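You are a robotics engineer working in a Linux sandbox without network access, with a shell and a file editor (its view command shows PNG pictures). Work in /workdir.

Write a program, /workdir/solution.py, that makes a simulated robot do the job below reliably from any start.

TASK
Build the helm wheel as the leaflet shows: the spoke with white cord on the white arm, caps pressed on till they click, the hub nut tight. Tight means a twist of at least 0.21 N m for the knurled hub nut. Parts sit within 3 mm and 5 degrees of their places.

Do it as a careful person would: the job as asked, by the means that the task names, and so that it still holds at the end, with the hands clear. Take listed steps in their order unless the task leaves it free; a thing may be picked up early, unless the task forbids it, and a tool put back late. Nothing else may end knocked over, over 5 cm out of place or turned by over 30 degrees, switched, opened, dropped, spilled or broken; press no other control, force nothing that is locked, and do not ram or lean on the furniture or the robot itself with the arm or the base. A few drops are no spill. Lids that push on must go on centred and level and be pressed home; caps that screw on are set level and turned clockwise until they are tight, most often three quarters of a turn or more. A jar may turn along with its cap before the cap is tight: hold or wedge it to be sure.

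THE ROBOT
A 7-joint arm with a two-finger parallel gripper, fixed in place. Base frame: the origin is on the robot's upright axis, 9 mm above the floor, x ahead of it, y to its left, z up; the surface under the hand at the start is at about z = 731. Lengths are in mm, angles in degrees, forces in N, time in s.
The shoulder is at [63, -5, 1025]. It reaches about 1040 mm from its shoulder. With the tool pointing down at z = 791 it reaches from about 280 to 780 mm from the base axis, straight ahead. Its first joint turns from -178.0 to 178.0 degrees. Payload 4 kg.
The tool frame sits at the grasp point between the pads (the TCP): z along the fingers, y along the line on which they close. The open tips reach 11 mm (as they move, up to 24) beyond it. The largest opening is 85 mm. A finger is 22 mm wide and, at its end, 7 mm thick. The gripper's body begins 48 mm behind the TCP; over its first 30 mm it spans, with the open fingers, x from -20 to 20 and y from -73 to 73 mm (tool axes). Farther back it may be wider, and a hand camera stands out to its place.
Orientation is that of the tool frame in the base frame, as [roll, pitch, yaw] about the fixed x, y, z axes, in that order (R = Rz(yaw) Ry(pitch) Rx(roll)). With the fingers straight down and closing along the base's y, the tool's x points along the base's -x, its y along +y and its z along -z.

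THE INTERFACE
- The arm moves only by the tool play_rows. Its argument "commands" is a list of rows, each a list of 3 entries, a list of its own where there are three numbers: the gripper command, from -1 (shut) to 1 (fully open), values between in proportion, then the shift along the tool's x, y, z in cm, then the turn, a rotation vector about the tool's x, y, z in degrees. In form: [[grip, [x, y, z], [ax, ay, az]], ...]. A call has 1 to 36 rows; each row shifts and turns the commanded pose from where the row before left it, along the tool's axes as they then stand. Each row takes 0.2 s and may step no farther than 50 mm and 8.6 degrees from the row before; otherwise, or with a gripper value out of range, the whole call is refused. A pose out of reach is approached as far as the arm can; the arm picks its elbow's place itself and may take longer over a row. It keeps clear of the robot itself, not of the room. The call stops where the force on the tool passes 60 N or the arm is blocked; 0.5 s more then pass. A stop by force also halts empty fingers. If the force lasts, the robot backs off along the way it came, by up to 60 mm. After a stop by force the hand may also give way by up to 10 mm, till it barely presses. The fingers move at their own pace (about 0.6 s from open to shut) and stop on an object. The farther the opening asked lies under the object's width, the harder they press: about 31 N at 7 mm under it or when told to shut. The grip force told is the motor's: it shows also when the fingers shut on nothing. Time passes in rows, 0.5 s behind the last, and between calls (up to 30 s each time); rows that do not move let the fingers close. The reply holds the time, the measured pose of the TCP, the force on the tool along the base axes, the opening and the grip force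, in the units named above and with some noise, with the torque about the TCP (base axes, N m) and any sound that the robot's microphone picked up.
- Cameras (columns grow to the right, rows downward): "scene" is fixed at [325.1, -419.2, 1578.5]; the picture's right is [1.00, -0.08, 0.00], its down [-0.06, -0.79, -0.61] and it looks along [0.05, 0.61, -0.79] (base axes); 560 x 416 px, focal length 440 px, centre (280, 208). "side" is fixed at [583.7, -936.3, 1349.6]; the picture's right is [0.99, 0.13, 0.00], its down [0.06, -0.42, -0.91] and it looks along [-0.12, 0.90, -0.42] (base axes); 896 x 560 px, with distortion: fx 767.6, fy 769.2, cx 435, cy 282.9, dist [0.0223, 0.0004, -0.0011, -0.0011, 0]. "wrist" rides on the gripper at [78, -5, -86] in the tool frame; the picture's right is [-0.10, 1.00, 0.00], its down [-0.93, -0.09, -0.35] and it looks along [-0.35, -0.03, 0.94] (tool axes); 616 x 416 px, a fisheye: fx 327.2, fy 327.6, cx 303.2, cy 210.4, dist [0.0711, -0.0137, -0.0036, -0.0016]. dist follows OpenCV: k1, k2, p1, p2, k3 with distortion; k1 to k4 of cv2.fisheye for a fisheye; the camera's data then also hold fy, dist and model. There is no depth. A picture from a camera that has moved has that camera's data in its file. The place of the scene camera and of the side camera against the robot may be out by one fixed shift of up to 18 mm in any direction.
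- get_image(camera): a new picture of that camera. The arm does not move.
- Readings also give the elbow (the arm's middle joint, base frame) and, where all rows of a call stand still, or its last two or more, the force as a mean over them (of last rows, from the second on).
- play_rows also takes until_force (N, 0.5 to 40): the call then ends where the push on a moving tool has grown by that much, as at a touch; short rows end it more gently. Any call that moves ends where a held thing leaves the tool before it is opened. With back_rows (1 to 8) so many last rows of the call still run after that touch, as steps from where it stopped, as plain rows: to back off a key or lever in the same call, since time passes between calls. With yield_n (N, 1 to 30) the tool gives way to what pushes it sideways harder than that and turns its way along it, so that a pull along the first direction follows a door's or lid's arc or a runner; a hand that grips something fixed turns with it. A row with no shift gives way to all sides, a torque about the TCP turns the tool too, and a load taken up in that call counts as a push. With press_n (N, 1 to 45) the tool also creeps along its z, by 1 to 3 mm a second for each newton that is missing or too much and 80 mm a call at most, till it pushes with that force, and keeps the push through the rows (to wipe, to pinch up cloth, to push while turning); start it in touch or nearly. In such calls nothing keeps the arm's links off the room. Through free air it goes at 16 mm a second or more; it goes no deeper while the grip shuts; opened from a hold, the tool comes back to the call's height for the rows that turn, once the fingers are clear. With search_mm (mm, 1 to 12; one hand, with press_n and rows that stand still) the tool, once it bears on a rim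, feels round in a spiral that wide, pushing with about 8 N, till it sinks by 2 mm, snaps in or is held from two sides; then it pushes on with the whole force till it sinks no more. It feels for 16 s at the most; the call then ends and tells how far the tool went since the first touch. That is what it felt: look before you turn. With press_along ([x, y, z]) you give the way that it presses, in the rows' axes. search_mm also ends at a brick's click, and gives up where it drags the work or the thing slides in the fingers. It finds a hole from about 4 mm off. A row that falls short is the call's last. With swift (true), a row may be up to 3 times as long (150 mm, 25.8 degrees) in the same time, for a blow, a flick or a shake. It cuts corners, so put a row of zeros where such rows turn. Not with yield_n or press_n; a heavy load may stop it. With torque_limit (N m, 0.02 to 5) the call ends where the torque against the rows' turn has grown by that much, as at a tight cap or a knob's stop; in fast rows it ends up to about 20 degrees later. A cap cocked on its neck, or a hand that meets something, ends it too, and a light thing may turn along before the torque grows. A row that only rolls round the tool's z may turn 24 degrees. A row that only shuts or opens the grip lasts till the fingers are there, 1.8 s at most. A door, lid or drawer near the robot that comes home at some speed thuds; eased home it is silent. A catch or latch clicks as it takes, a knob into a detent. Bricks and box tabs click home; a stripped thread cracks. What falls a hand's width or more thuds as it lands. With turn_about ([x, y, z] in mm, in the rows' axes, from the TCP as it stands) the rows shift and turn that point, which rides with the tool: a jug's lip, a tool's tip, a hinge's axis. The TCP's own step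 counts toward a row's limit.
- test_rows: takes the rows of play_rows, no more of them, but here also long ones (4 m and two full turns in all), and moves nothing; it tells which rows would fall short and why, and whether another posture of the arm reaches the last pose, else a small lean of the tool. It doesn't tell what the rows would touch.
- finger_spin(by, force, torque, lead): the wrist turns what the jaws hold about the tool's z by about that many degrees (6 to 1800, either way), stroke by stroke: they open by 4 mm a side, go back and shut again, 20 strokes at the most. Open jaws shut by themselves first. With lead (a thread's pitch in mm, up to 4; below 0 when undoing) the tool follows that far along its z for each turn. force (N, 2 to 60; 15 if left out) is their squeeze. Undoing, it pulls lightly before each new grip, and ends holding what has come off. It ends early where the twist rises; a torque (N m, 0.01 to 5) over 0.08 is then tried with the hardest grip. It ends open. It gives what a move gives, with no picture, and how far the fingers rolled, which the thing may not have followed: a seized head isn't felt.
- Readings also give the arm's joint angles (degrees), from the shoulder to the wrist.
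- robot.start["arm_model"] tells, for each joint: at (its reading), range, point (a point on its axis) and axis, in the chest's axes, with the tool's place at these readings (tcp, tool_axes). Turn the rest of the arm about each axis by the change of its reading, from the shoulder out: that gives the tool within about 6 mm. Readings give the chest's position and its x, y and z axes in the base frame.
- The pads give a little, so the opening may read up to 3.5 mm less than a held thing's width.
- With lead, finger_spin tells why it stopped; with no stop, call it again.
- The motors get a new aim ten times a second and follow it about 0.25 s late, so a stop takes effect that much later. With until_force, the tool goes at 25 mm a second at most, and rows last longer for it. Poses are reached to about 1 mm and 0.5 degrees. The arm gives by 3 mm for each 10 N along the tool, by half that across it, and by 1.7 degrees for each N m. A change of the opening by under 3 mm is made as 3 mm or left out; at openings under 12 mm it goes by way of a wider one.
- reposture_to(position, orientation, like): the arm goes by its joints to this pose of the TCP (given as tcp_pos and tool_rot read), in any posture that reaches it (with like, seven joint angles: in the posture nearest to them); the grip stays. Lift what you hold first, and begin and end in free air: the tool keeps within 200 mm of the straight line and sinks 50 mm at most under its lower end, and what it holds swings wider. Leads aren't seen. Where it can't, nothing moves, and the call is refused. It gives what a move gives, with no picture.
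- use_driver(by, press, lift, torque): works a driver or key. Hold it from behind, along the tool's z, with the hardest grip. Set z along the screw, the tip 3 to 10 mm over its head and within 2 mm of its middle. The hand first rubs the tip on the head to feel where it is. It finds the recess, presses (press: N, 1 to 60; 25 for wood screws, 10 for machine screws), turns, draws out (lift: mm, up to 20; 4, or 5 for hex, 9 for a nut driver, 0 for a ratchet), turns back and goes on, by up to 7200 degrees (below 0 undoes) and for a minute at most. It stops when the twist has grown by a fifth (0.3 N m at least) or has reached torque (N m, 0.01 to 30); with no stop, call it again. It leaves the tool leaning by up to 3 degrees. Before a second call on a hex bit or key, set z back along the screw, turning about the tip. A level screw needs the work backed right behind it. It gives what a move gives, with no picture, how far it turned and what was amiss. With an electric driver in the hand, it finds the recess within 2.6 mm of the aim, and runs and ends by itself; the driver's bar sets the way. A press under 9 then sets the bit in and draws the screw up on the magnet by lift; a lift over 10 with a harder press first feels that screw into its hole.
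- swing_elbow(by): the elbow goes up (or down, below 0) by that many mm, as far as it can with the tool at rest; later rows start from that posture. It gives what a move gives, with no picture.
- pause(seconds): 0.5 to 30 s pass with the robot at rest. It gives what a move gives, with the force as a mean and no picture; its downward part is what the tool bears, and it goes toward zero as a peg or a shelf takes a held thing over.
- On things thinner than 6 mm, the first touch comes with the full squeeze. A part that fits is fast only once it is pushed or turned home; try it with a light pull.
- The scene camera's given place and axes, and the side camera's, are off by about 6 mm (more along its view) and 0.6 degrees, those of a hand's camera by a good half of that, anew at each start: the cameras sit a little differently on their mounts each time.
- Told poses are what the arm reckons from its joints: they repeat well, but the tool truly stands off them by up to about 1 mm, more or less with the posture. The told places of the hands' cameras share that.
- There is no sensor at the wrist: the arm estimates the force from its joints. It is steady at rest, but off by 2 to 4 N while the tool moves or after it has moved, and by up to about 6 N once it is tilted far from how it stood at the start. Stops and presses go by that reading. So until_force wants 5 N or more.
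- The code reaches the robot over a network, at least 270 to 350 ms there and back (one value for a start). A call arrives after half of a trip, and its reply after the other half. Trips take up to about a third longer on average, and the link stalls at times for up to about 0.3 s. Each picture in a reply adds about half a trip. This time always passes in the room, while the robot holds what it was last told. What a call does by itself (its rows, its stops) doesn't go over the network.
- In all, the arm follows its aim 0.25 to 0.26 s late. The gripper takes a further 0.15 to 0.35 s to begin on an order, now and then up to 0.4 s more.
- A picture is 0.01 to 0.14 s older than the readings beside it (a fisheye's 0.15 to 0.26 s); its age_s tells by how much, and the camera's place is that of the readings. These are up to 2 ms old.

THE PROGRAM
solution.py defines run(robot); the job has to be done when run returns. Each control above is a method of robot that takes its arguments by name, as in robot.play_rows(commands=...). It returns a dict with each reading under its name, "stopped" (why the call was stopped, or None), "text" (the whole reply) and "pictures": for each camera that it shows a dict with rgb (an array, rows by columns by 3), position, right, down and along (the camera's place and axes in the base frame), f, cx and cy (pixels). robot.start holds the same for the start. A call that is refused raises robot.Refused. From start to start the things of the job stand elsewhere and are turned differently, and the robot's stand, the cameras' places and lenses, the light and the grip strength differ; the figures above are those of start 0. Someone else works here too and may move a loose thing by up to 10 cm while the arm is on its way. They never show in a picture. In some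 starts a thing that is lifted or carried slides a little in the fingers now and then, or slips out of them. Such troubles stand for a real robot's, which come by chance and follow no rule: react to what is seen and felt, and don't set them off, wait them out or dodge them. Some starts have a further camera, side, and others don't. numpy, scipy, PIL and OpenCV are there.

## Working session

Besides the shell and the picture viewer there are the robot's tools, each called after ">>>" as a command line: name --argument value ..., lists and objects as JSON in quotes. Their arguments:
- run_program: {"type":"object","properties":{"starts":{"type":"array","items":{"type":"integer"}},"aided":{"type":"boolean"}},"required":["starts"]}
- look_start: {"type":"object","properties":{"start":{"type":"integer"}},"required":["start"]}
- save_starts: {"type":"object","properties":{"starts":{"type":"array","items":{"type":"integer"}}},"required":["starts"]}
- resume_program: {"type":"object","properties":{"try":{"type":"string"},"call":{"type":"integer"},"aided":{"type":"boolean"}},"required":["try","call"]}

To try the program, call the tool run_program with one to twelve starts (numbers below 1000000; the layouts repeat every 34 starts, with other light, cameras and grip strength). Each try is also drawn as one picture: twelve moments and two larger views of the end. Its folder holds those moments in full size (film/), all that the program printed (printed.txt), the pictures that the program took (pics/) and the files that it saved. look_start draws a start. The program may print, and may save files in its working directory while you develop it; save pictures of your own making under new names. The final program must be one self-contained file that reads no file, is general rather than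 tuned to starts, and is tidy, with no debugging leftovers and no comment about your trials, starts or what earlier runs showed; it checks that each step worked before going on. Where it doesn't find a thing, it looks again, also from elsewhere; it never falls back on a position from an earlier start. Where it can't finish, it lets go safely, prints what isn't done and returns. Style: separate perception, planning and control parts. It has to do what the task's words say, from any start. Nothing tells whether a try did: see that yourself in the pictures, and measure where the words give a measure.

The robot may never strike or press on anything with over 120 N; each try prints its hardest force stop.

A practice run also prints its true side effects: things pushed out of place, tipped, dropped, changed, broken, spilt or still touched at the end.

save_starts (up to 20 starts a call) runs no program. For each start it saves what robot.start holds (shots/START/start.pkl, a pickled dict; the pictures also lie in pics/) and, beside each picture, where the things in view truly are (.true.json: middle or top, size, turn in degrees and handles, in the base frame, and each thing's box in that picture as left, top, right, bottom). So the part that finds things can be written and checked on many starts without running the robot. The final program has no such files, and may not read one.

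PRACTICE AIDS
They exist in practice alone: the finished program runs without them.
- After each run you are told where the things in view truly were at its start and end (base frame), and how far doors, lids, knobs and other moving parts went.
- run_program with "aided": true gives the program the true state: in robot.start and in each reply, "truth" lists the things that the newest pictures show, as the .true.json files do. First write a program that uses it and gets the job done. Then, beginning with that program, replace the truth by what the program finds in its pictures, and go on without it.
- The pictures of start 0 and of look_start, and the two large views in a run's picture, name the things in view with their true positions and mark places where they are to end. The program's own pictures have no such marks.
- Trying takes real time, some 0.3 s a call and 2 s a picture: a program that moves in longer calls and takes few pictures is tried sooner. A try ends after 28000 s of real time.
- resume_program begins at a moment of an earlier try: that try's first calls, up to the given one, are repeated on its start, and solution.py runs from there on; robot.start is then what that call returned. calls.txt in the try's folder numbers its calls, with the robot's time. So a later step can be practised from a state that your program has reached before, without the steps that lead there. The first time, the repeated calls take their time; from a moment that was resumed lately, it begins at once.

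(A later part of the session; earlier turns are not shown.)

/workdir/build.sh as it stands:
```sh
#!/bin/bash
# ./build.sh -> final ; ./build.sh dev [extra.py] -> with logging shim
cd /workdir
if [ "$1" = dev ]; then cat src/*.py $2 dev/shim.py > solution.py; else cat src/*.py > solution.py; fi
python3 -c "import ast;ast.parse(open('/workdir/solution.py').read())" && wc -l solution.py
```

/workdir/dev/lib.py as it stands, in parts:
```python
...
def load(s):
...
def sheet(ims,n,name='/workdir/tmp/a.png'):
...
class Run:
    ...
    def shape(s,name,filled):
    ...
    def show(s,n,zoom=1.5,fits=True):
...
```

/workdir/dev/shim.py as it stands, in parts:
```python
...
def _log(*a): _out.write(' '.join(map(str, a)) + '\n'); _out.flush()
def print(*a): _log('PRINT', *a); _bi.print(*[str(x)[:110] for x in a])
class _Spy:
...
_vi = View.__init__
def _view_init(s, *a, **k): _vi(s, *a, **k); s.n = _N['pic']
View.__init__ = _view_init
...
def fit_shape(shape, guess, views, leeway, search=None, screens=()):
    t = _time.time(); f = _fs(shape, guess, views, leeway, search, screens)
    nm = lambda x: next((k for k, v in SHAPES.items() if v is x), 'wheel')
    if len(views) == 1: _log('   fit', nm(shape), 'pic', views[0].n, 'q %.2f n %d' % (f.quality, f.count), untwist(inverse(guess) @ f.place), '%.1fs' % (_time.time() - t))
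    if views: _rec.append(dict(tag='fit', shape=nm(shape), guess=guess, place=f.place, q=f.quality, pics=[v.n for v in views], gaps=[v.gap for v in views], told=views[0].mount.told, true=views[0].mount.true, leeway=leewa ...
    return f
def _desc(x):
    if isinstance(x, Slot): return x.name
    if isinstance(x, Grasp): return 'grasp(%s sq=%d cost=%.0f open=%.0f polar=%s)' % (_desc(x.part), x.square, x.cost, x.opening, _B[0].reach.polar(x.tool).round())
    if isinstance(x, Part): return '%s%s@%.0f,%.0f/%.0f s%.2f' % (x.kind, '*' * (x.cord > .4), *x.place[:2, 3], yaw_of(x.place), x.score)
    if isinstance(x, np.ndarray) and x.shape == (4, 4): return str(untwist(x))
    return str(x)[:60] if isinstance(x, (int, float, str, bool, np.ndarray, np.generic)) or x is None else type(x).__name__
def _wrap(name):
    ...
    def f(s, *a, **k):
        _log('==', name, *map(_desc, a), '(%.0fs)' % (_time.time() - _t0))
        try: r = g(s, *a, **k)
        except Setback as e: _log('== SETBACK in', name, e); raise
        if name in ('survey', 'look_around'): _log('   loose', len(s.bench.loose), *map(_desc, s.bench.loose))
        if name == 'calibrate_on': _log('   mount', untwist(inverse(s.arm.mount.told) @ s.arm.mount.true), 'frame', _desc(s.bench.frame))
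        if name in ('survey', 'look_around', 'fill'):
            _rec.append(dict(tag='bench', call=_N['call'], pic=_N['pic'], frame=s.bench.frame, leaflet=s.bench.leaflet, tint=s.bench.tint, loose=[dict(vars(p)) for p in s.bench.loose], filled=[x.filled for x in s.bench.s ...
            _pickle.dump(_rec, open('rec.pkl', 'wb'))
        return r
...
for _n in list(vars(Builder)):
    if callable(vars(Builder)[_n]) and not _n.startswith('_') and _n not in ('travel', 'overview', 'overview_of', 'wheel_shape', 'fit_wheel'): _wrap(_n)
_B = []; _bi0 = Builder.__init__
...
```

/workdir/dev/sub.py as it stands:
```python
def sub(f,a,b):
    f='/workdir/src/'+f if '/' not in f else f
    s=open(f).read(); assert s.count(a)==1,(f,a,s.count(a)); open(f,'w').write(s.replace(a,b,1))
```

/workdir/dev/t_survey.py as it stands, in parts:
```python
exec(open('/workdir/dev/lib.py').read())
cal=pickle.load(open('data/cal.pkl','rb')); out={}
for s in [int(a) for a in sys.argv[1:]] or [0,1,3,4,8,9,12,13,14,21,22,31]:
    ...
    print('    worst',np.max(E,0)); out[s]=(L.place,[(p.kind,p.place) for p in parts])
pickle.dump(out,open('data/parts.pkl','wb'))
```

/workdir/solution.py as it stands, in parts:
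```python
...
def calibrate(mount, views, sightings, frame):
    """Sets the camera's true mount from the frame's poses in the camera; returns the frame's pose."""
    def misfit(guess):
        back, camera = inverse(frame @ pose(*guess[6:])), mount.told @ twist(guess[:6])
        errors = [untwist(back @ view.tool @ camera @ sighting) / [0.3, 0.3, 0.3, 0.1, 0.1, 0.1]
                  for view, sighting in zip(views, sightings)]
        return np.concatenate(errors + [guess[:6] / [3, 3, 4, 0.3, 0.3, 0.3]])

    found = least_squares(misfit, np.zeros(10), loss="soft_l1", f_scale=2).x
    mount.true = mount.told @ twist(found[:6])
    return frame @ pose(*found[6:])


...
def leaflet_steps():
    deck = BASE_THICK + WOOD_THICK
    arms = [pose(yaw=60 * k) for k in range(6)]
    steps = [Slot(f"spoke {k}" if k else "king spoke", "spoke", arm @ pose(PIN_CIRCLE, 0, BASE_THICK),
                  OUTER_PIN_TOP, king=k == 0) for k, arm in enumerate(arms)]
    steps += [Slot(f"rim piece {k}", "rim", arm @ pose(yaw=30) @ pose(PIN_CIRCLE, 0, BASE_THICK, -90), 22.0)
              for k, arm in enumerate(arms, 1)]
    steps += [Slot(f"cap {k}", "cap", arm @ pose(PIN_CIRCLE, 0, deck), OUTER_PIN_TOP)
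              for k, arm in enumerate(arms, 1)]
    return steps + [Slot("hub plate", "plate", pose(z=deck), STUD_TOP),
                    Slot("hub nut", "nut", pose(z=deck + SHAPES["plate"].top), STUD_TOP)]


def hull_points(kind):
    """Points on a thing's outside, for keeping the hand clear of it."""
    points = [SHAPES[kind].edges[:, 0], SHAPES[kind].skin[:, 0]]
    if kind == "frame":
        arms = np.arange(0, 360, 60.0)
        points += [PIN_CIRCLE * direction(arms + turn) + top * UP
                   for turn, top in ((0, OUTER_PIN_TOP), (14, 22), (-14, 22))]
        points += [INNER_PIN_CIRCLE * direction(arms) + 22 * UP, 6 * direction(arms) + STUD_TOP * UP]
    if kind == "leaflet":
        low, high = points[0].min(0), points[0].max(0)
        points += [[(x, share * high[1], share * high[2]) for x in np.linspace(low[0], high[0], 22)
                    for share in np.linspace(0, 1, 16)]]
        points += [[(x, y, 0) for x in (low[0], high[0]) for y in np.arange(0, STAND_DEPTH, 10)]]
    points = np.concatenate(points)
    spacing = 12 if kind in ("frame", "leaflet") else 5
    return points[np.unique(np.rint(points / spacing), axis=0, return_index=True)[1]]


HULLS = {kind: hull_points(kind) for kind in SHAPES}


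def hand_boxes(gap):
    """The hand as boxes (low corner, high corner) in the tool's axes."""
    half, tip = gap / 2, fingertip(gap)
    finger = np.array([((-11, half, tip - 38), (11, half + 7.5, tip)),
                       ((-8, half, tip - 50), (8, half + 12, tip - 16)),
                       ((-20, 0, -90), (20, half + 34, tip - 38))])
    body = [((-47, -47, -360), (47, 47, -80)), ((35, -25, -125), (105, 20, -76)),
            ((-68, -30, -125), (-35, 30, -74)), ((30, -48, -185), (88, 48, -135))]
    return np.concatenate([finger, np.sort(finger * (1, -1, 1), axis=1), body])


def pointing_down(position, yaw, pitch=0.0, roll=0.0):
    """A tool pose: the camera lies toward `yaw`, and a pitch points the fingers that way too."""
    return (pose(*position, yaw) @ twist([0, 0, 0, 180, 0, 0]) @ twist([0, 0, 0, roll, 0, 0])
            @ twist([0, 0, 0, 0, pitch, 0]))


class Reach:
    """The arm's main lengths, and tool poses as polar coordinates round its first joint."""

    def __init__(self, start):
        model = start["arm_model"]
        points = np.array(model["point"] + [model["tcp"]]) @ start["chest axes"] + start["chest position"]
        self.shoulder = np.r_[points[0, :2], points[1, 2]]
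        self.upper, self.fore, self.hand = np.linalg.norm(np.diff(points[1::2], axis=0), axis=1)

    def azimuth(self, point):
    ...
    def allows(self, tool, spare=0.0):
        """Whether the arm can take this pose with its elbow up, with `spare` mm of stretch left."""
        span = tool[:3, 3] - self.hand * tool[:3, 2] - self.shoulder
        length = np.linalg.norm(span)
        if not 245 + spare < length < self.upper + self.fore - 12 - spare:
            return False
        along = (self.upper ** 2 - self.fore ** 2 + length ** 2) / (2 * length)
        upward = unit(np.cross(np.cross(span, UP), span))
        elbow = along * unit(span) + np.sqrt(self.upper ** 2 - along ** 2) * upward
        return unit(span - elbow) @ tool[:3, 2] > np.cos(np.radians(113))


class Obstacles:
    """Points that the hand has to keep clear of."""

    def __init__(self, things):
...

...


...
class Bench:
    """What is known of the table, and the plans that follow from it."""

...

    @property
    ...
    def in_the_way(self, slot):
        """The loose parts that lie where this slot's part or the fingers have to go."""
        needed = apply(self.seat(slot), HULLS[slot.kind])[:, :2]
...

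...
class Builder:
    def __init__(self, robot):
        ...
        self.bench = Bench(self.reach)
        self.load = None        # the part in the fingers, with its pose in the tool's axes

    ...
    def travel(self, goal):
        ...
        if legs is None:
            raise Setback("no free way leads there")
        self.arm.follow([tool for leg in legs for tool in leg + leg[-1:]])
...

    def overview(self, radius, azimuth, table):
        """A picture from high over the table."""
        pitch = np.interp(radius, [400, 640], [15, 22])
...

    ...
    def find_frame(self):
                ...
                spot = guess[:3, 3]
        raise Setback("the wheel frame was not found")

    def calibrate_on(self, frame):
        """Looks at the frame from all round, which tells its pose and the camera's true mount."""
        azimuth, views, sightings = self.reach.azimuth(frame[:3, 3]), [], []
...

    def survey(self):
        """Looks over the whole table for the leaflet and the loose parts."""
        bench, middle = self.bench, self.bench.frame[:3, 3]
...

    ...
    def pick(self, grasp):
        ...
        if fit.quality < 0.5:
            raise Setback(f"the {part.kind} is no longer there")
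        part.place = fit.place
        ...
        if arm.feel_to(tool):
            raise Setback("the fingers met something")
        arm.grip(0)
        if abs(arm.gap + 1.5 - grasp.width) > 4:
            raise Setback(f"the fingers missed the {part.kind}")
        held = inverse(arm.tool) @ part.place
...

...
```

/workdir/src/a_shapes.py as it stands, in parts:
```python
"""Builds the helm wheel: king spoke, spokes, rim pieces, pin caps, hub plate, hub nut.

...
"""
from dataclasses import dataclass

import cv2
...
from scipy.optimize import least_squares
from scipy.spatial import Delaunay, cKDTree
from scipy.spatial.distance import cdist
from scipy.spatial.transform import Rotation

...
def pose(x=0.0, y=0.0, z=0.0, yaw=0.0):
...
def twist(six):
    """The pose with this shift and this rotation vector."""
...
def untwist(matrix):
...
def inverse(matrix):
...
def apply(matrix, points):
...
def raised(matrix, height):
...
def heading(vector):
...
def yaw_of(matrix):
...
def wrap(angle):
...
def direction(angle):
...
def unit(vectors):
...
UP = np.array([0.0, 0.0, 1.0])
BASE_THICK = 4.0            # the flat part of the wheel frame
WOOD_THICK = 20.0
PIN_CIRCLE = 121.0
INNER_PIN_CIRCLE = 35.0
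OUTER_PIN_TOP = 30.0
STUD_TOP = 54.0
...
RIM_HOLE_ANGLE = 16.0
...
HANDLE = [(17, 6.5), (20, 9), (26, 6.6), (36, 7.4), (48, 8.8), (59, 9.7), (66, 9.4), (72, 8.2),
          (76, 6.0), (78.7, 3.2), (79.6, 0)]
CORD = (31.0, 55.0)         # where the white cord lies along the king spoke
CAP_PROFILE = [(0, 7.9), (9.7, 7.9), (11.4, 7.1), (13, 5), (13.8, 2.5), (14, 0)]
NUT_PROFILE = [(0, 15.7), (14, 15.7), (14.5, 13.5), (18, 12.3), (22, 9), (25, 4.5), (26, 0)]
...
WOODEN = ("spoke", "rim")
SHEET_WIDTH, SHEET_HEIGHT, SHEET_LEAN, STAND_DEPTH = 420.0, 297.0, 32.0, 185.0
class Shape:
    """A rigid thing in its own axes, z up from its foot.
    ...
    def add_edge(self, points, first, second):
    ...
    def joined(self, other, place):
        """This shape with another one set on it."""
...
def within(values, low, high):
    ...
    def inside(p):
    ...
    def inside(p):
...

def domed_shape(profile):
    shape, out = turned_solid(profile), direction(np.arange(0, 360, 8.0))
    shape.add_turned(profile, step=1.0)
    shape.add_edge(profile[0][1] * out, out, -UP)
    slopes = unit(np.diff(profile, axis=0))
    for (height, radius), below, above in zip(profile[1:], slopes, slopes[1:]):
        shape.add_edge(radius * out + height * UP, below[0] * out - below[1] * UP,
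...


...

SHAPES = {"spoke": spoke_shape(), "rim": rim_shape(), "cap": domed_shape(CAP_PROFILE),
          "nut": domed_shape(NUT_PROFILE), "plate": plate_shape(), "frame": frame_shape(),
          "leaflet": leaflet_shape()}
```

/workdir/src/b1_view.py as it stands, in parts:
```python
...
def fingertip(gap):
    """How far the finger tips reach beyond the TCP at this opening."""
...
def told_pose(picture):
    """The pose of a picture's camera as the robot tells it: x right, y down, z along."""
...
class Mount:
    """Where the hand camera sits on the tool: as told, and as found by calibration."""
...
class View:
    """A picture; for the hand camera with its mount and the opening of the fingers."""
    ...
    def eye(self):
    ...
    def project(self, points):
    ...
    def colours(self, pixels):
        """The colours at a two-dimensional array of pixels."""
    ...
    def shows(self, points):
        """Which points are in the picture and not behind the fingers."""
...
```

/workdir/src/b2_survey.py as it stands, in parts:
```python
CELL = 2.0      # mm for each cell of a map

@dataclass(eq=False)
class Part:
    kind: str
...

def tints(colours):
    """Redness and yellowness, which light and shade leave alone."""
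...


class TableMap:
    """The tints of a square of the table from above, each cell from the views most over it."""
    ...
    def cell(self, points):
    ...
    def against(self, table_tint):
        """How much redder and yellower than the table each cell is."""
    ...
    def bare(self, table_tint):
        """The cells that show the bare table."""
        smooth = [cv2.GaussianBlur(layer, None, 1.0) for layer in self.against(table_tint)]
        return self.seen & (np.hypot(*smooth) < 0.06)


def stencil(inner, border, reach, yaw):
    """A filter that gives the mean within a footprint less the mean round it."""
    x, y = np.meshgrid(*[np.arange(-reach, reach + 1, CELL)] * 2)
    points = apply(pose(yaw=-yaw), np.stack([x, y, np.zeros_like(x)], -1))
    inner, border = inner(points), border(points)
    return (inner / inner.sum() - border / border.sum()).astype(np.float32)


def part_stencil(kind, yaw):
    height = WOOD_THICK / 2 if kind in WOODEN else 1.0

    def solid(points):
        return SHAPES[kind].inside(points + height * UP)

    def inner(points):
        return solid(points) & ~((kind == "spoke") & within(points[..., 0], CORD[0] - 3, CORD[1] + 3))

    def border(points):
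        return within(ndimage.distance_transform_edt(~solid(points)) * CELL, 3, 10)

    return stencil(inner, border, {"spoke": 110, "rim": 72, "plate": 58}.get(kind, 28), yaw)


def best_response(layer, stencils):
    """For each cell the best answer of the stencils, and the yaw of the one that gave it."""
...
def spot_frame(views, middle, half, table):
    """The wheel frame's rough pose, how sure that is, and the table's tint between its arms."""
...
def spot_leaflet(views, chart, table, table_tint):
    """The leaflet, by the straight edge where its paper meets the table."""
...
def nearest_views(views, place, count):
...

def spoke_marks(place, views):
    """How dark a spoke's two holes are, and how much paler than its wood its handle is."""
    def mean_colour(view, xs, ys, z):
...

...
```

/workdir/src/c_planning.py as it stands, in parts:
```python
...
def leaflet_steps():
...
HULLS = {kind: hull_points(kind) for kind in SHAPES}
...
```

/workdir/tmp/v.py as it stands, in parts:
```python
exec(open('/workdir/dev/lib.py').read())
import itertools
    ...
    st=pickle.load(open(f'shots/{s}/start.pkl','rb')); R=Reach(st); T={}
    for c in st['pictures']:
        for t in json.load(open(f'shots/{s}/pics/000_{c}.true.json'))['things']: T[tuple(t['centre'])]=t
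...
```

```bash
cd /workdir && cat > tmp/t.py <<'E'
exec(open('/workdir/dev/lib.py').read())
cal=pickle.load(open('data/cal.pkl','rb')); PP=pickle.load(open('data/parts.pkl','rb')); ims=[]
for s in [0,1,3,4,8,9,12,13,14,21,22,31]:
    V,m,meta=load(s); m.true,T=cal[s]; V=V[:11]
    F,sc,tt=spot_frame(V,T[:3,3],160,T[2,3]); L,parts=PP[s]
    chart=TableMap(V,T[:3,3],780,T[2,3]+11,L)
    im=np.dstack([chart.bare(tt)*200+chart.seen*55]*3).astype(np.uint8)
    for k,p in parts+[('frame',T),('leaflet',L)]:
        im[chart.cell(apply(p,HULLS[k]))]=(0,0,255)
    c=chart.cell(T[:3,3]); cv2.circle(im,(int(c[1]),int(c[0])),100,(0,160,0),2)
    c=chart.cell(np.array([60.,0])); cv2.circle(im,(int(c[1]),int(c[0])),350,(255,0,0),2); cv2.circle(im,(int(c[1]),int(c[0])),8,(255,0,0),-1)
    im=cv2.resize(im,None,fx=.5,fy=.5,interpolation=cv2.INTER_AREA); cv2.putText(im,str(s),(5,18),0,.6,(0,0,255),2); ims.append(im)
    print(s,'frame in leaflet axes',(inverse(L)@T)[:2,3].round())
sheet(ims,4)
E
python3 tmp/t.py
```

```text
Traceback (most recent call last):
  File "/workdir/tmp/t.py", line 5, in <module>
    F,sc,tt=spot_frame(V,T[:3,3],160,T[2,3]); L,parts=PP[s]
                                                      ~~^^^
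KeyError: 0
```

View /workdir/tmp/a.png

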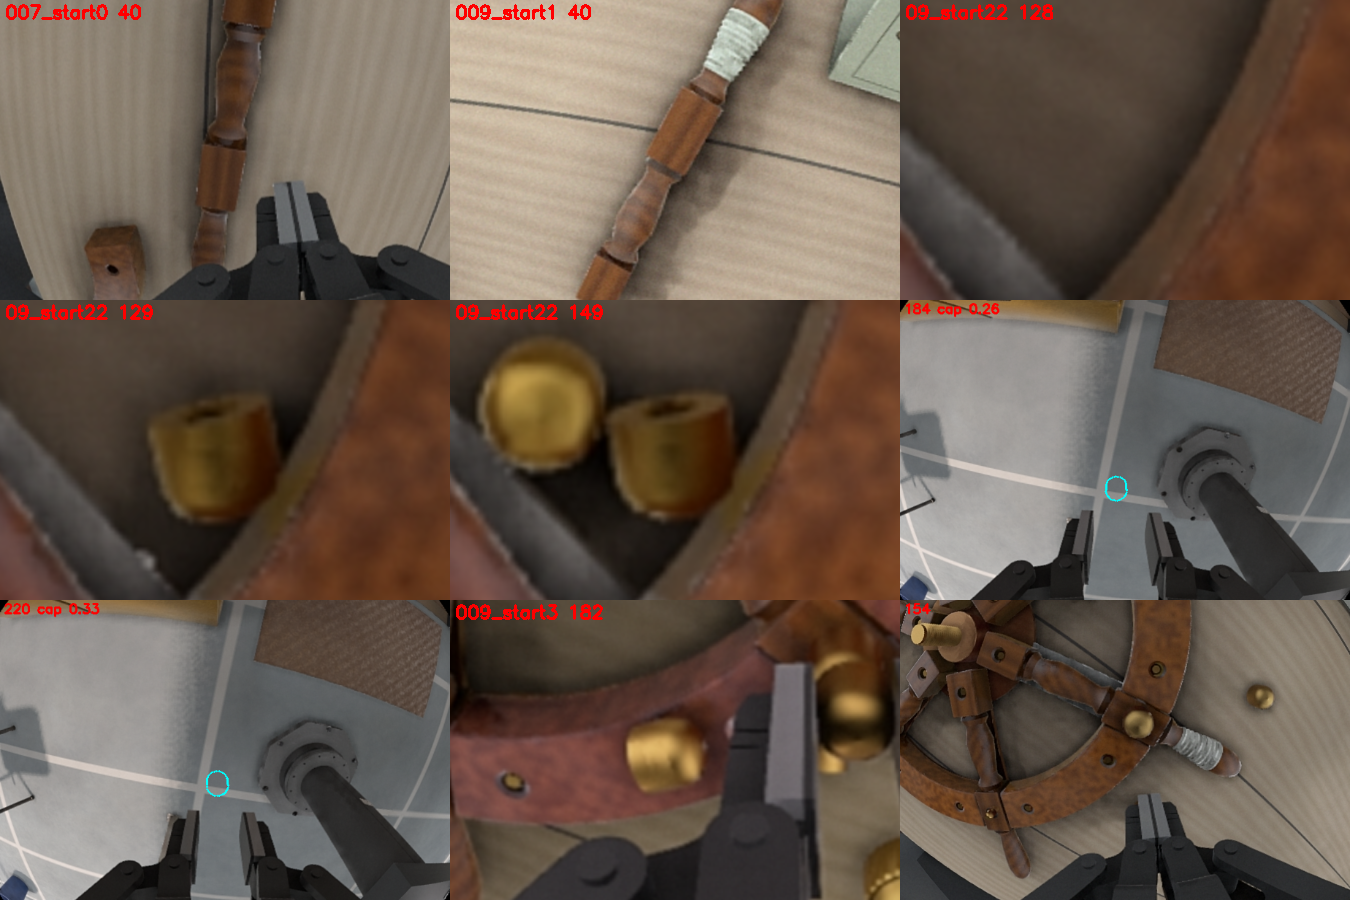

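```bash
cd /workdir && python3 dev/t_survey.py 2>&1 | grep -v frame | cut -c1-170 && python3 tmp/t.py
```

```text
    p94 r85 r82 r86 r83 r71 r77 s82(-4) s79(-1) s80(13) s77(-12) s80(78) s77(2) n88 c94 c95 c93 c87 c89 c84
    worst [1.56 0.57]
    p90 r80 r70 r75 r65 r73 r71 s79(-9) s76(-1) s76(0) s74(-1) s68(3) s67(63) n87 c88 c90 c90 c82 c82 c79
    worst [2.54 0.83]
    p92 r82 r75 r78 r66 r76 r71 s83(0) s83(10) s80(1) s82(-4) s86(81) s83(5) n87 c93 c86 c85 c89 c91 c91
    worst [2.15 0.64]
    p94 r83 r89 r74 r80 r82 r77 s81(6) s81(91) s81(0) s84(-1) s76(-3) s71(0) n89 c87 c89 c86 c93 c90 c87
    worst [1.4  0.77]
    p89 r89 r82 r79 r81 r77 r83 s83(-4) s87(-5) s84(5) s81(-1) s79(74) s73(2) n82 c75 c75 c75 c75 c89 c82
    worst [1.62 0.46]
    p92 r79 r77 r74 r77 r72 r73 s78(6) s84(81) s75(-5) s82(2) s76(23) s80(8) n77 c92 c91 c91 c87 c85 c90
    worst [1.62 0.58]
    p95 r90 r90 r90 r84 r86 r90 s81(-8) s81(-2) s74(8) s78(82) s85(8) s79(2) n86 c92 c93 c90 c94 c95 c90
    worst [1.98 0.5 ]
    p96 r79 r86 r86 r83 r73 r78 s82(18) s81(-1) s80(82) s82(10) s82(0) s78(6) n88 c95 c87 c81 c78 c91 c83
    worst [2.49 0.58]
    p90 r91 r91 r90 r86 r75 r71 s83(-3) s82(11) s84(6) s79(77) s77(-6) s71(3) n93 c95 c90 c88 c93 c90 c91
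    worst [2.1  0.53]
    p91 r83 r76 r74 r73 r72 r72 s79(0) s78(-7) s82(-2) s83(6) s83(66) s75(3) n89 c86 c92 c92 c86 c87 c87
    worst [2.05 0.44]
    p91 r92 r87 r83 r83 r88 r83 s85(11) s83(6) s80(7) s84(4) s86(0) s83(79) n88 c77 c87 c89 c81 c80 c82 c58 c50 c50 c56
    worst [1.6  0.76]
    p95 r89 r73 r84 r73 r74 r66 s84(8) s75(-9) s83(86) s80(-8) s82(-6) s81(-4) n89 c80 c89 c80 c83 c79 c78
    worst [1.44 0.53]
0 frame in leaflet axes [ -92. -179.]
1 frame in leaflet axes [  -9. -232.]
3 frame in leaflet axes [-125. -174.]
4 frame in leaflet axes [-145. -153.]
8 frame in leaflet axes [ -37. -249.]
9 frame in leaflet axes [ -71. -286.]
12 frame in leaflet axes [ -78. -240.]
13 frame in leaflet axes [ -11. -231.]
14 frame in leaflet axes [ -59. -204.]
21 frame in leaflet axes [  -7. -170.]
22 frame in leaflet axes [ -17. -244.]
31 frame in leaflet axes [  15. -215.]
```

View /workdir/tmp/a.png

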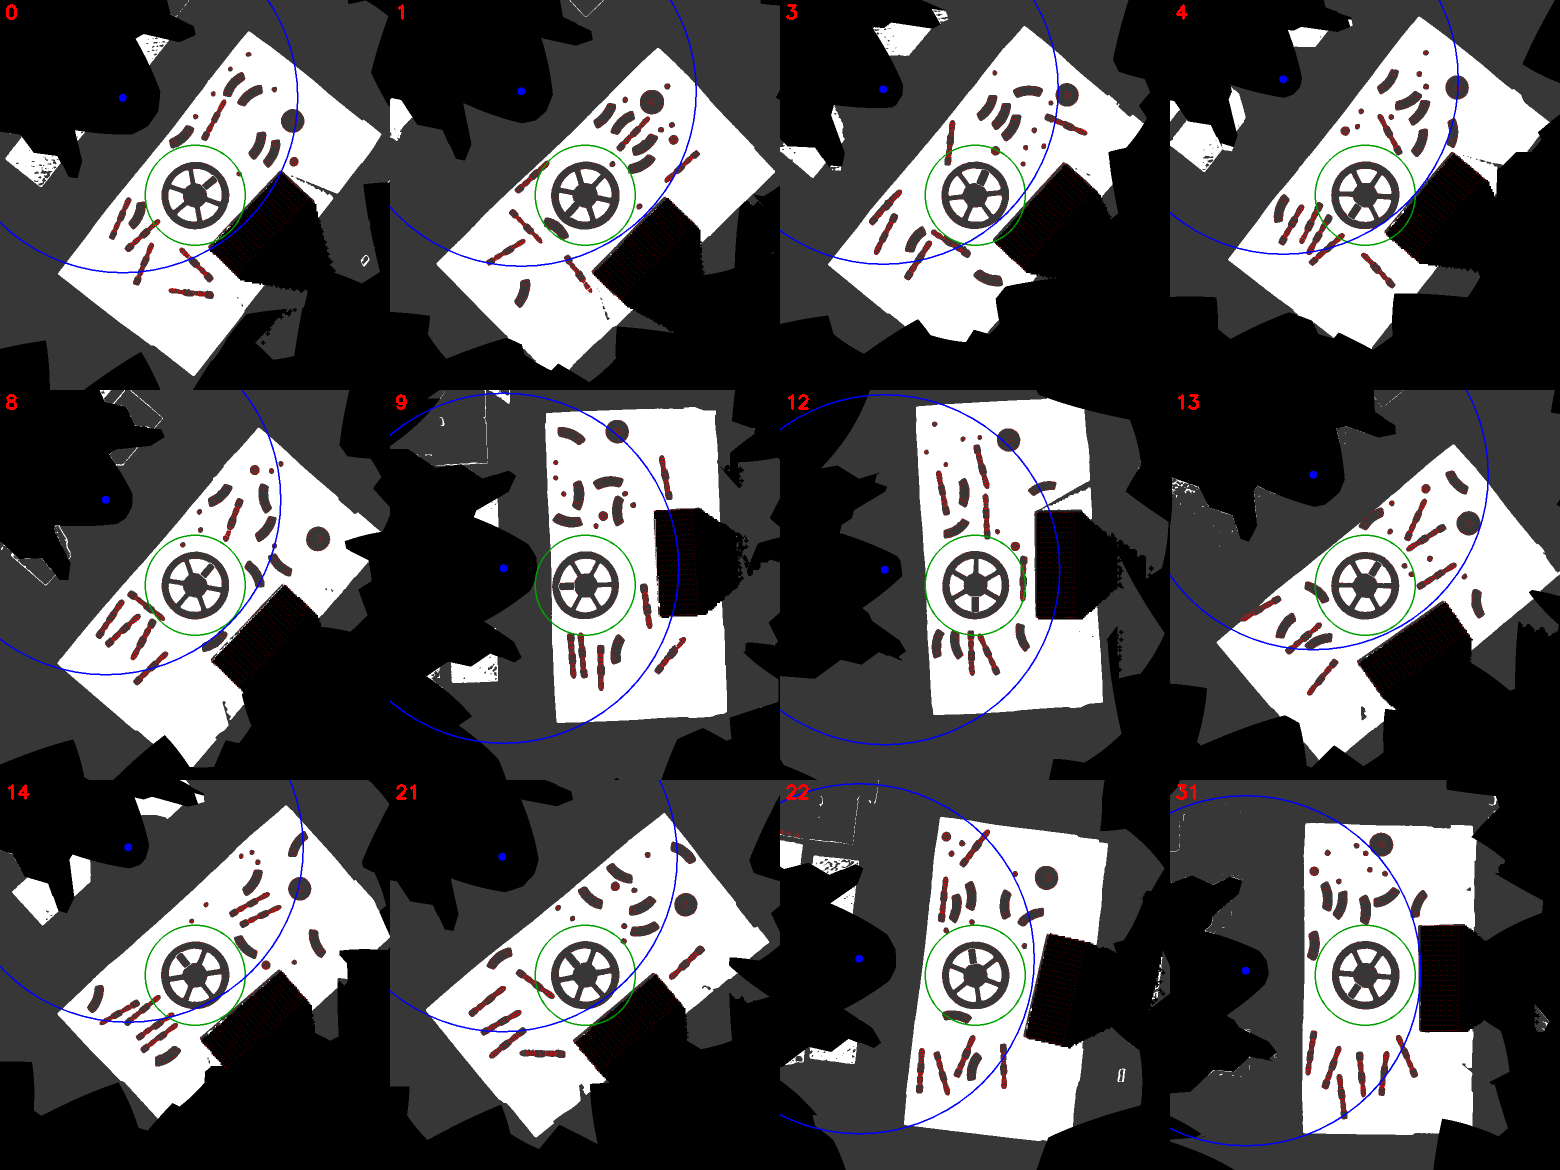

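```bash
cd /workdir && python3 - <<'E'
exec(open('/workdir/dev/lib.py').read())
for r in ('009_start0','009_start3'):
    R=Run(r); b=R.benches[0]
    print(r,[ (round(apply(inverse(b['leaflet'])@b['frame']@s.seat,HULLS['spoke'])[:,1].max())) for s in leaflet_steps()[:6]])
R=Run('009_start3'); ims=[R.show(n,1.2,False) for n in (52,53)]
R=Run('009_start0'); 
import re
ims+=[cv2.resize(cv2.imread(f),ims[0].shape[1::-1]) for f in (sorted(glob.glob('runs/009_start3/film/*'))[-1],sorted(glob.glob('runs/009_start0/film/*'))[-1])]
sheet(ims,2)
E
ls runs/009_start3/film
```

```text
009_start0 [-149, 4, -18, -172, -197, -193]
009_start3 [-173, -41, 23, -103, -182, -194]
00_0s.png
01_85s.png
02_209s.png
03_448s.png
04_857s.png
05_1182s.png
06_1809s.png
07_2470s.png
08_3207s.png
09_3744s.png
10_4370s.png
11_5024s.png
```

View /workdir/tmp/a.png

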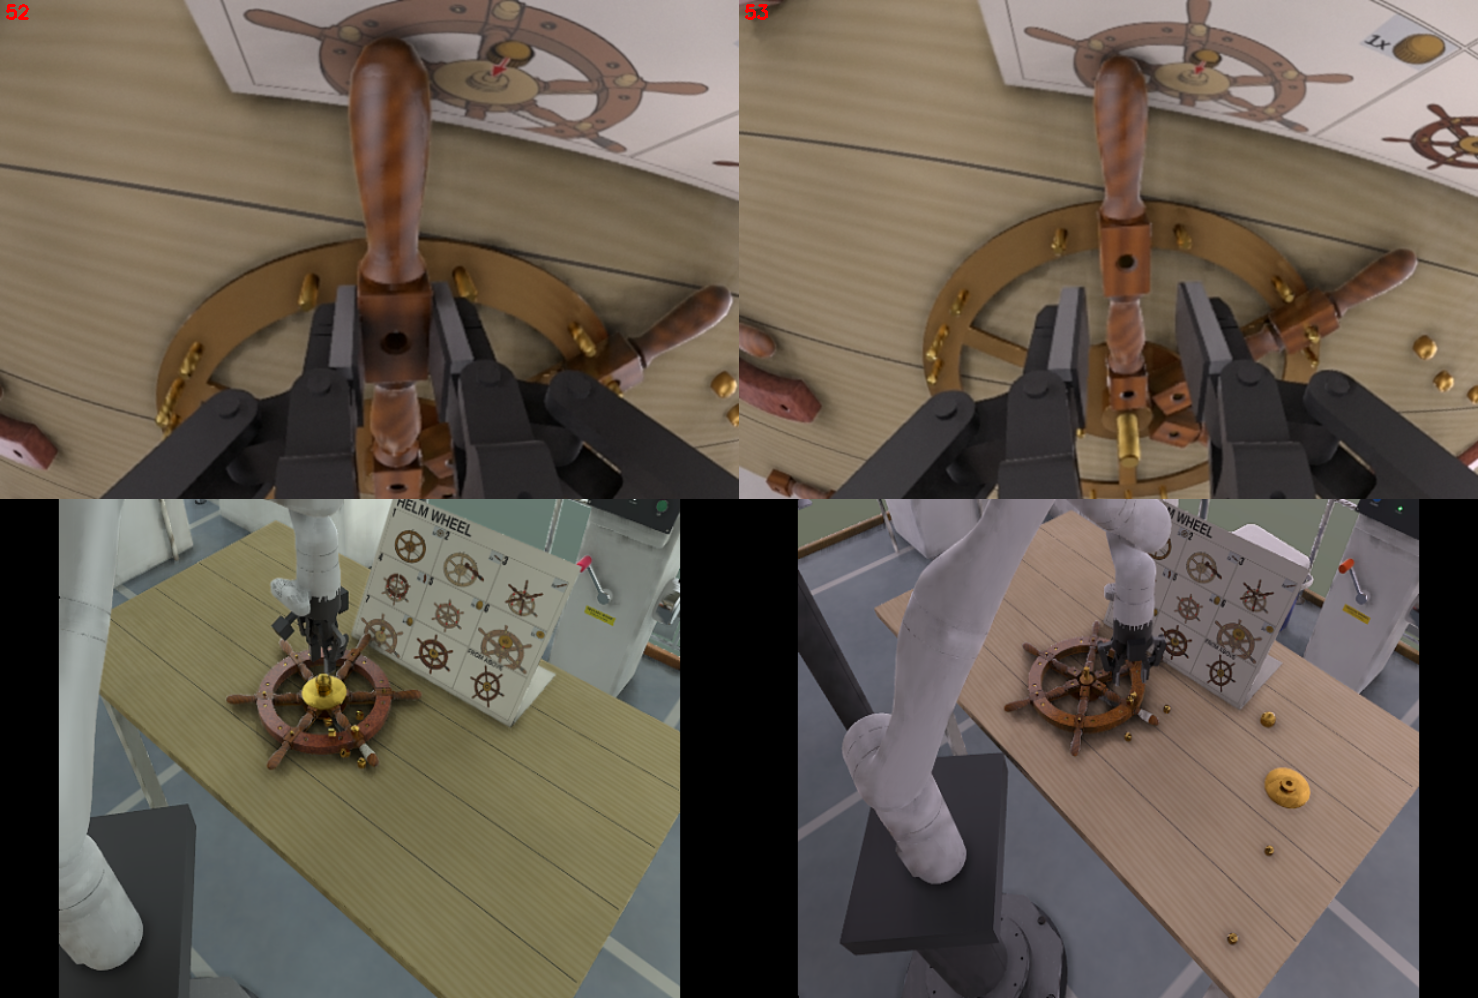

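```bash
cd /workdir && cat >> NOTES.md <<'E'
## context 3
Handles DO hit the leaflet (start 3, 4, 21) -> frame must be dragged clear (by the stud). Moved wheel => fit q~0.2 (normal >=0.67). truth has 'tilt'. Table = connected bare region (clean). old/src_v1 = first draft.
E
python3 - <<'E'
exec(open('dev/sub.py').read())
f='a_shapes.py'
s=open('src/a_shapes.py').read()
s+='''

def hull_points(kind):
    """Points on a thing's edges and its top, for keeping clear of it."""
    shape, spacing = SHAPES[kind], {"frame": 8, "leaflet": 14}.get(kind, 5)
    low, high = shape.points.min(0), shape.points.max(0)
    columns = np.stack(np.meshgrid(*(np.arange(low[k] + 1, high[k], spacing) for k in (0, 1)),
                                   np.linspace(shape.top - 0.2, 0.2, 40)), -1).reshape(-1, 40, 3)
    solid = shape.inside(columns)
    points = np.r_[shape.points, columns[solid.any(1), solid.argmax(1)[solid.any(1)]]]
    points = points[np.unique(np.rint(points / spacing), axis=0, return_index=True)[1]]
    if kind == "frame":
        arms = np.arange(0, 360, 60.0)
        pins = ((PIN_CIRCLE, 0, OUTER_PIN_TOP), (PIN_CIRCLE, 30 - RIM_HOLE_ANGLE, PIN_TOP), (6, 0, STUD_TOP),
                (PIN_CIRCLE, 30 + RIM_HOLE_ANGLE, PIN_TOP), (INNER_PIN_CIRCLE, 0, PIN_TOP))
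        points = np.concatenate([points] + [radius * direction(arms + turn) + top * UP
                                            for radius, turn, top in pins])
    return points


HULLS = {kind: hull_points(kind) for kind in SHAPES}


@dataclass(eq=False)
class Part:
    kind: str
    place: np.ndarray
    score: float = 1.0      # how sure the sighting is
    king: bool = False

    @property
    def hull(self):
        return apply(self.place, HULLS[self.kind])

    @property
    def tipped(self):
        return self.place[2, 2] < 0.7
'''
open('src/a_shapes.py','w').write(s)
sub(f,"OUTER_PIN_TOP = 30.0","PIN_TOP = 22.0\nOUTER_PIN_TOP = 30.0        # the pins that take the caps")
sub(f,"    shape.add_edge(profile[0][1] * out, out, -UP)\n","    shape.add_edge(profile[0][1] * out, out, -UP)\n    shape.add_edge(bore * out[::2], -out[::2], -UP)\n")
sub(f,"def domed_shape(profile):","def domed_shape(profile, bore):")
sub(f,"domed_shape(CAP_PROFILE)","domed_shape(CAP_PROFILE, 3.3)")
sub(f,"domed_shape(NUT_PROFILE)","domed_shape(NUT_PROFILE, 6.3)")
sub(f,"from dataclasses import dataclass\n","from dataclasses import dataclass, replace\nfrom itertools import groupby, product\n")
sub(f,"from scipy.spatial import Delaunay, cKDTree\nfrom scipy.spatial.distance import cdist\n","from scipy.spatial import cKDTree\n")

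f='b2_survey.py'
s=open('src/'+f).read()
a=s.index('@dataclass(eq=False)\nclass Part'); b=s.index('def tints')
s=s[:a]+s[b:]
a=s.index('def spoke_marks')
s=s[:a].rstrip()+'\n'
open('src/'+f,'w').write(s)
sub(f,'''        return self.seen & (np.hypot(*smooth) < 0.06)
''','''        return self.seen & (np.hypot(*smooth) < 0.06)

    def under(self, things, margin):
        """The cells that these things cover."""
        clear = np.ones(self.seen.shape, np.uint8)
        for thing in things:
            clear[self.cell(thing.hull)] = 0
        return cv2.distanceTransform(clear, cv2.DIST_L2, 5) * CELL < margin


class TableTop:
    """The table's extent: the hull of the largest stretch of bare table on a map."""

    def __init__(self, chart, table_tint):
        patches, _ = ndimage.label(ndimage.binary_opening(chart.bare(table_tint), iterations=3))
        largest = patches == np.bincount(patches[patches > 0]).argmax()
        top = np.zeros(largest.shape, np.uint8)
        cv2.fillConvexPoly(top, cv2.convexHull(cv2.findNonZero(largest.astype(np.uint8))), 1)
        self.chart, self.depth = chart, cv2.distanceTransform(top, cv2.DIST_L2, 5) * CELL

    def inset(self, points):
        """How far within the table's edge the points lie."""
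        return self.depth[self.chart.cell(points)]

    def spots(self):
        return self.chart.points[::7, ::7, :2][self.depth[::7, ::7] > 30]
''')
E
cat > src/b3_close.py <<'E'


def spoke_marks(place, views):
    """How dark a spoke's two holes are, and how much paler than its wood its handle is."""
    def mean_colour(view, xs, ys, z):
        points = apply(place, [[(x, y, z) for x in xs for y in ys]])
        return view.colours(view.project(points)).mean((0, 1)) if view.shows(points).all() else None

    holes, cords = [], []
    for view in views:
        for x in (0, INNER_PIN_CIRCLE - PIN_CIRCLE):
            hole = mean_colour(view, (x - 1.5, x + 1.5), (-1.5, 1.5), WOOD_THICK - 1)
            block = mean_colour(view, (x - 7, x + 7), (-5, 0, 5), WOOD_THICK)
            if hole is not None and block is not None:
                holes.append(np.log((block[0] + 8) / (hole[0] + 8)))
        handle = mean_colour(view, np.linspace(CORD[0] + 4, CORD[1] - 4, 9), (-2, 0, 2), 15)
        neck = mean_colour(view, np.linspace(-55, -35, 9), (-2, 0, 2), 15)
        if handle is not None and neck is not None:
            cords.append(np.log((handle[1:].sum() + 16) / (neck[1:].sum() + 16)))
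    return float(np.mean(holes or [0])), float(np.median(cords or [0]))


def settle(kind, guess, views, search=4.0, screens=()):
    """Fits a part that keeps its height and tilt."""
    footing = pose(*guess[:2, 3], Part(kind, guess).hull[:, 2].min())
    rest = inverse(footing) @ guess
    turn = 3.0 if kind in WOODEN else 15.0 * (abs(guess[2, 2]) < 0.7)
    fit = fit_shape(Shape().joined(SHAPES[kind], rest), footing, views, (5, 5, 0, 0, 0, turn),
                    (search, search, 0, 0, 0, turn), screens)
    return replace(fit, place=fit.place @ rest)


def tipped_over(kind, roll, pitch):
    """A part's pose after tipping over on the spot."""
    turned = twist([0, 0, 0, roll, pitch, 0]) @ pose(z=-SHAPES[kind].top / 2)
    return raised(turned, -apply(turned, SHAPES[kind].points)[:, 2].min())


def identify(kind, spot, views, close):
    """The part at a spot of a map; close views also tell whether a round one has tipped."""
    fit, king = settle(kind, spot, views, 5), False
    if kind == "spoke":
        turned = settle(kind, spot @ pose(-18, yaw=180), views, 7)
        fit = max(fit, turned, key=lambda f: f.quality + spoke_marks(f.place, views)[0])
        holes, cord = spoke_marks(fit.place, views)
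        king = cord > 0.4
        if holes < 0.2:
            fit.place = fit.place @ tipped_over(kind, 90, 0)
    if kind in ("cap", "nut") and close:
        rests = [pose(yaw=yaw) @ tipped_over(kind, 0, 90) for yaw in range(0, 360, 30)]
        other = max((settle(kind, spot @ rest, views) for rest in rests + [tipped_over(kind, 0, 180)]),
                    key=lambda f: f.quality)
        fit = other if other.quality > fit.quality + 0.03 else fit
    return Part(kind, fit.place, fit.quality, king)


def spot_parts(views, chart, table, table_tint, free, kinds, close):
    """The parts on the free cells of a map, the larger kinds first; each hides what it covers."""
    red, yellow = chart.against(table_tint)
    parts = []
    for kind in [kind for kind in ("plate", "rim", "spoke", "nut", "cap") if kind in kinds]:
        wooden = kind in WOODEN
        layer = (red - 0.04) / 0.14 if wooden else (yellow - 0.4 * np.maximum(red, 0) - 0.03) / 0.14
        yaws = range(0, 360, 4) if wooden else [0]
        score, turn = best_response(np.clip(layer, 0, 1) * free,
                                    ((yaw, part_stencil(kind, yaw)) for yaw in yaws))
        score *= free
        while score.max() > 0.5:
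            best = np.unravel_index(score.argmax(), score.shape)
            spot = pose(*chart.points[best][:2], table, turn[best])
            part = identify(kind, spot, nearest_views(views, spot, 4 if close else 3), close)
            part.score *= float(score[best])
            cv2.circle(score, (int(best[1]), int(best[0])), 10 if wooden else 4, 0.0, -1)
            if part.score > 0.48:
                free = free & ~chart.under([part], 7)
                score *= free
                parts.append(part)
    return parts


def calibrate(mount, views, sightings, frame):
    """Sets the camera's true mount from the frame's poses in the camera; returns the frame's pose."""
    def misfit(guess):
        back, camera = inverse(frame @ pose(*guess[6:])), mount.told @ twist(guess[:6])
        errors = [untwist(back @ view.tool @ camera @ sighting) / [0.3, 0.3, 0.3, 0.1, 0.1, 0.1]
                  for view, sighting in zip(views, sightings)]
        return np.concatenate(errors + [guess[:6] / [3, 3, 4, 0.3, 0.3, 0.3]])

    found = least_squares(misfit, np.zeros(10), loss="soft_l1", f_scale=2).x
    mount.true = mount.told @ twist(found[:6])
    return frame @ pose(*found[6:])


def fit_held(kind, guess, view):
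    """Fits a part between the fingers: as it was taken or, if that shows, slid along the pads."""
    yaw = 0.8 * (kind in WOODEN)
    kept = fit_shape(SHAPES[kind], guess, [view], (2, 0.5, 0, 0, 0, yaw), (3, 0, 0, 0, 0, 0))
    slid = fit_shape(SHAPES[kind], guess, [view], (5, 0.5, 4, 0, 6, yaw), (7, 0, 7, 0, 9, 0))
    return slid if slid.quality > kept.quality + 0.12 else kept
E
cat > src/c_planning.py <<'E'


# ======================================================================================
# Planning
# ======================================================================================

@dataclass(eq=False)
class Slot:
    """A place on the wheel: a kind of part and its seat in the axes of the frame."""
    name: str
    kind: str
    seat: np.ndarray
    entry: float            # the height at which the part meets its pin
    king: bool = False
    filled: bool = False
    fastened: bool = False

    @property
    def done(self):
        return self.filled and (self.fastened or self.kind not in ("cap", "nut"))

    def takes(self, part):
        return (part.kind, part.king) == (self.kind, self.king)


def leaflet_slots():
    """The wheel's slots in the order of the leaflet."""
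    deck = BASE_THICK + WOOD_THICK
    arms = [pose(yaw=60 * k) for k in range(6)]
    slots = [Slot(f"spoke {k}" if k else "king spoke", "spoke", arm @ pose(PIN_CIRCLE, 0, BASE_THICK),
                  OUTER_PIN_TOP, king=k == 0) for k, arm in enumerate(arms)]
    slots += [Slot(f"rim piece {k}", "rim", arm @ pose(yaw=30) @ pose(PIN_CIRCLE, 0, BASE_THICK, -90), PIN_TOP)
              for k, arm in enumerate(arms, 1)]
    slots += [Slot(f"cap {k}", "cap", arm @ pose(PIN_CIRCLE, 0, deck), OUTER_PIN_TOP)
              for k, arm in enumerate(arms, 1)]
    return slots + [Slot("hub plate", "plate", pose(z=deck), STUD_TOP),
                    Slot("hub nut", "nut", pose(z=deck + SHAPES["plate"].top), STUD_TOP)]


def hand_boxes(gap):
    """The hand as boxes (low corner, high corner) in the tool's axes, the two pads first."""
    half, tip = gap / 2, fingertip(gap)
    finger = np.array([((-11, half, tip - 38), (11, half + 7.5, tip)),
                       ((-8, half, tip - 50), (8, half + 12, tip - 16)),
                       ((-20, 0, -90), (20, half + 32, tip - 38))])
    body = [((-47, -47, -360), (47, 47, -80)), ((35, -25, -125), (105, 20, -76)),
            ((-68, -30, -125), (-35, 30, -74)), ((30, -48, -185), (88, 48, -135))]
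    return np.r_[np.stack([finger, np.sort(finger * (1, -1, 1), axis=1)], 1).reshape(-1, 2, 3), body]


def lowest(place, boxes):
    """The height of the lowest corner of some boxes."""
    return place[2, 3] + (boxes * place[2, :3]).min(1).sum(1).min()


def pointing_down(position, yaw, pitch=0.0, roll=0.0):
    """A tool pose: the camera lies toward `yaw`, and a pitch points the fingers that way too."""
    return pose(*position, yaw) @ twist([0, 0, 0, 180 + roll, 0, 0]) @ twist([0, 0, 0, 0, pitch, 0])


class Reach:
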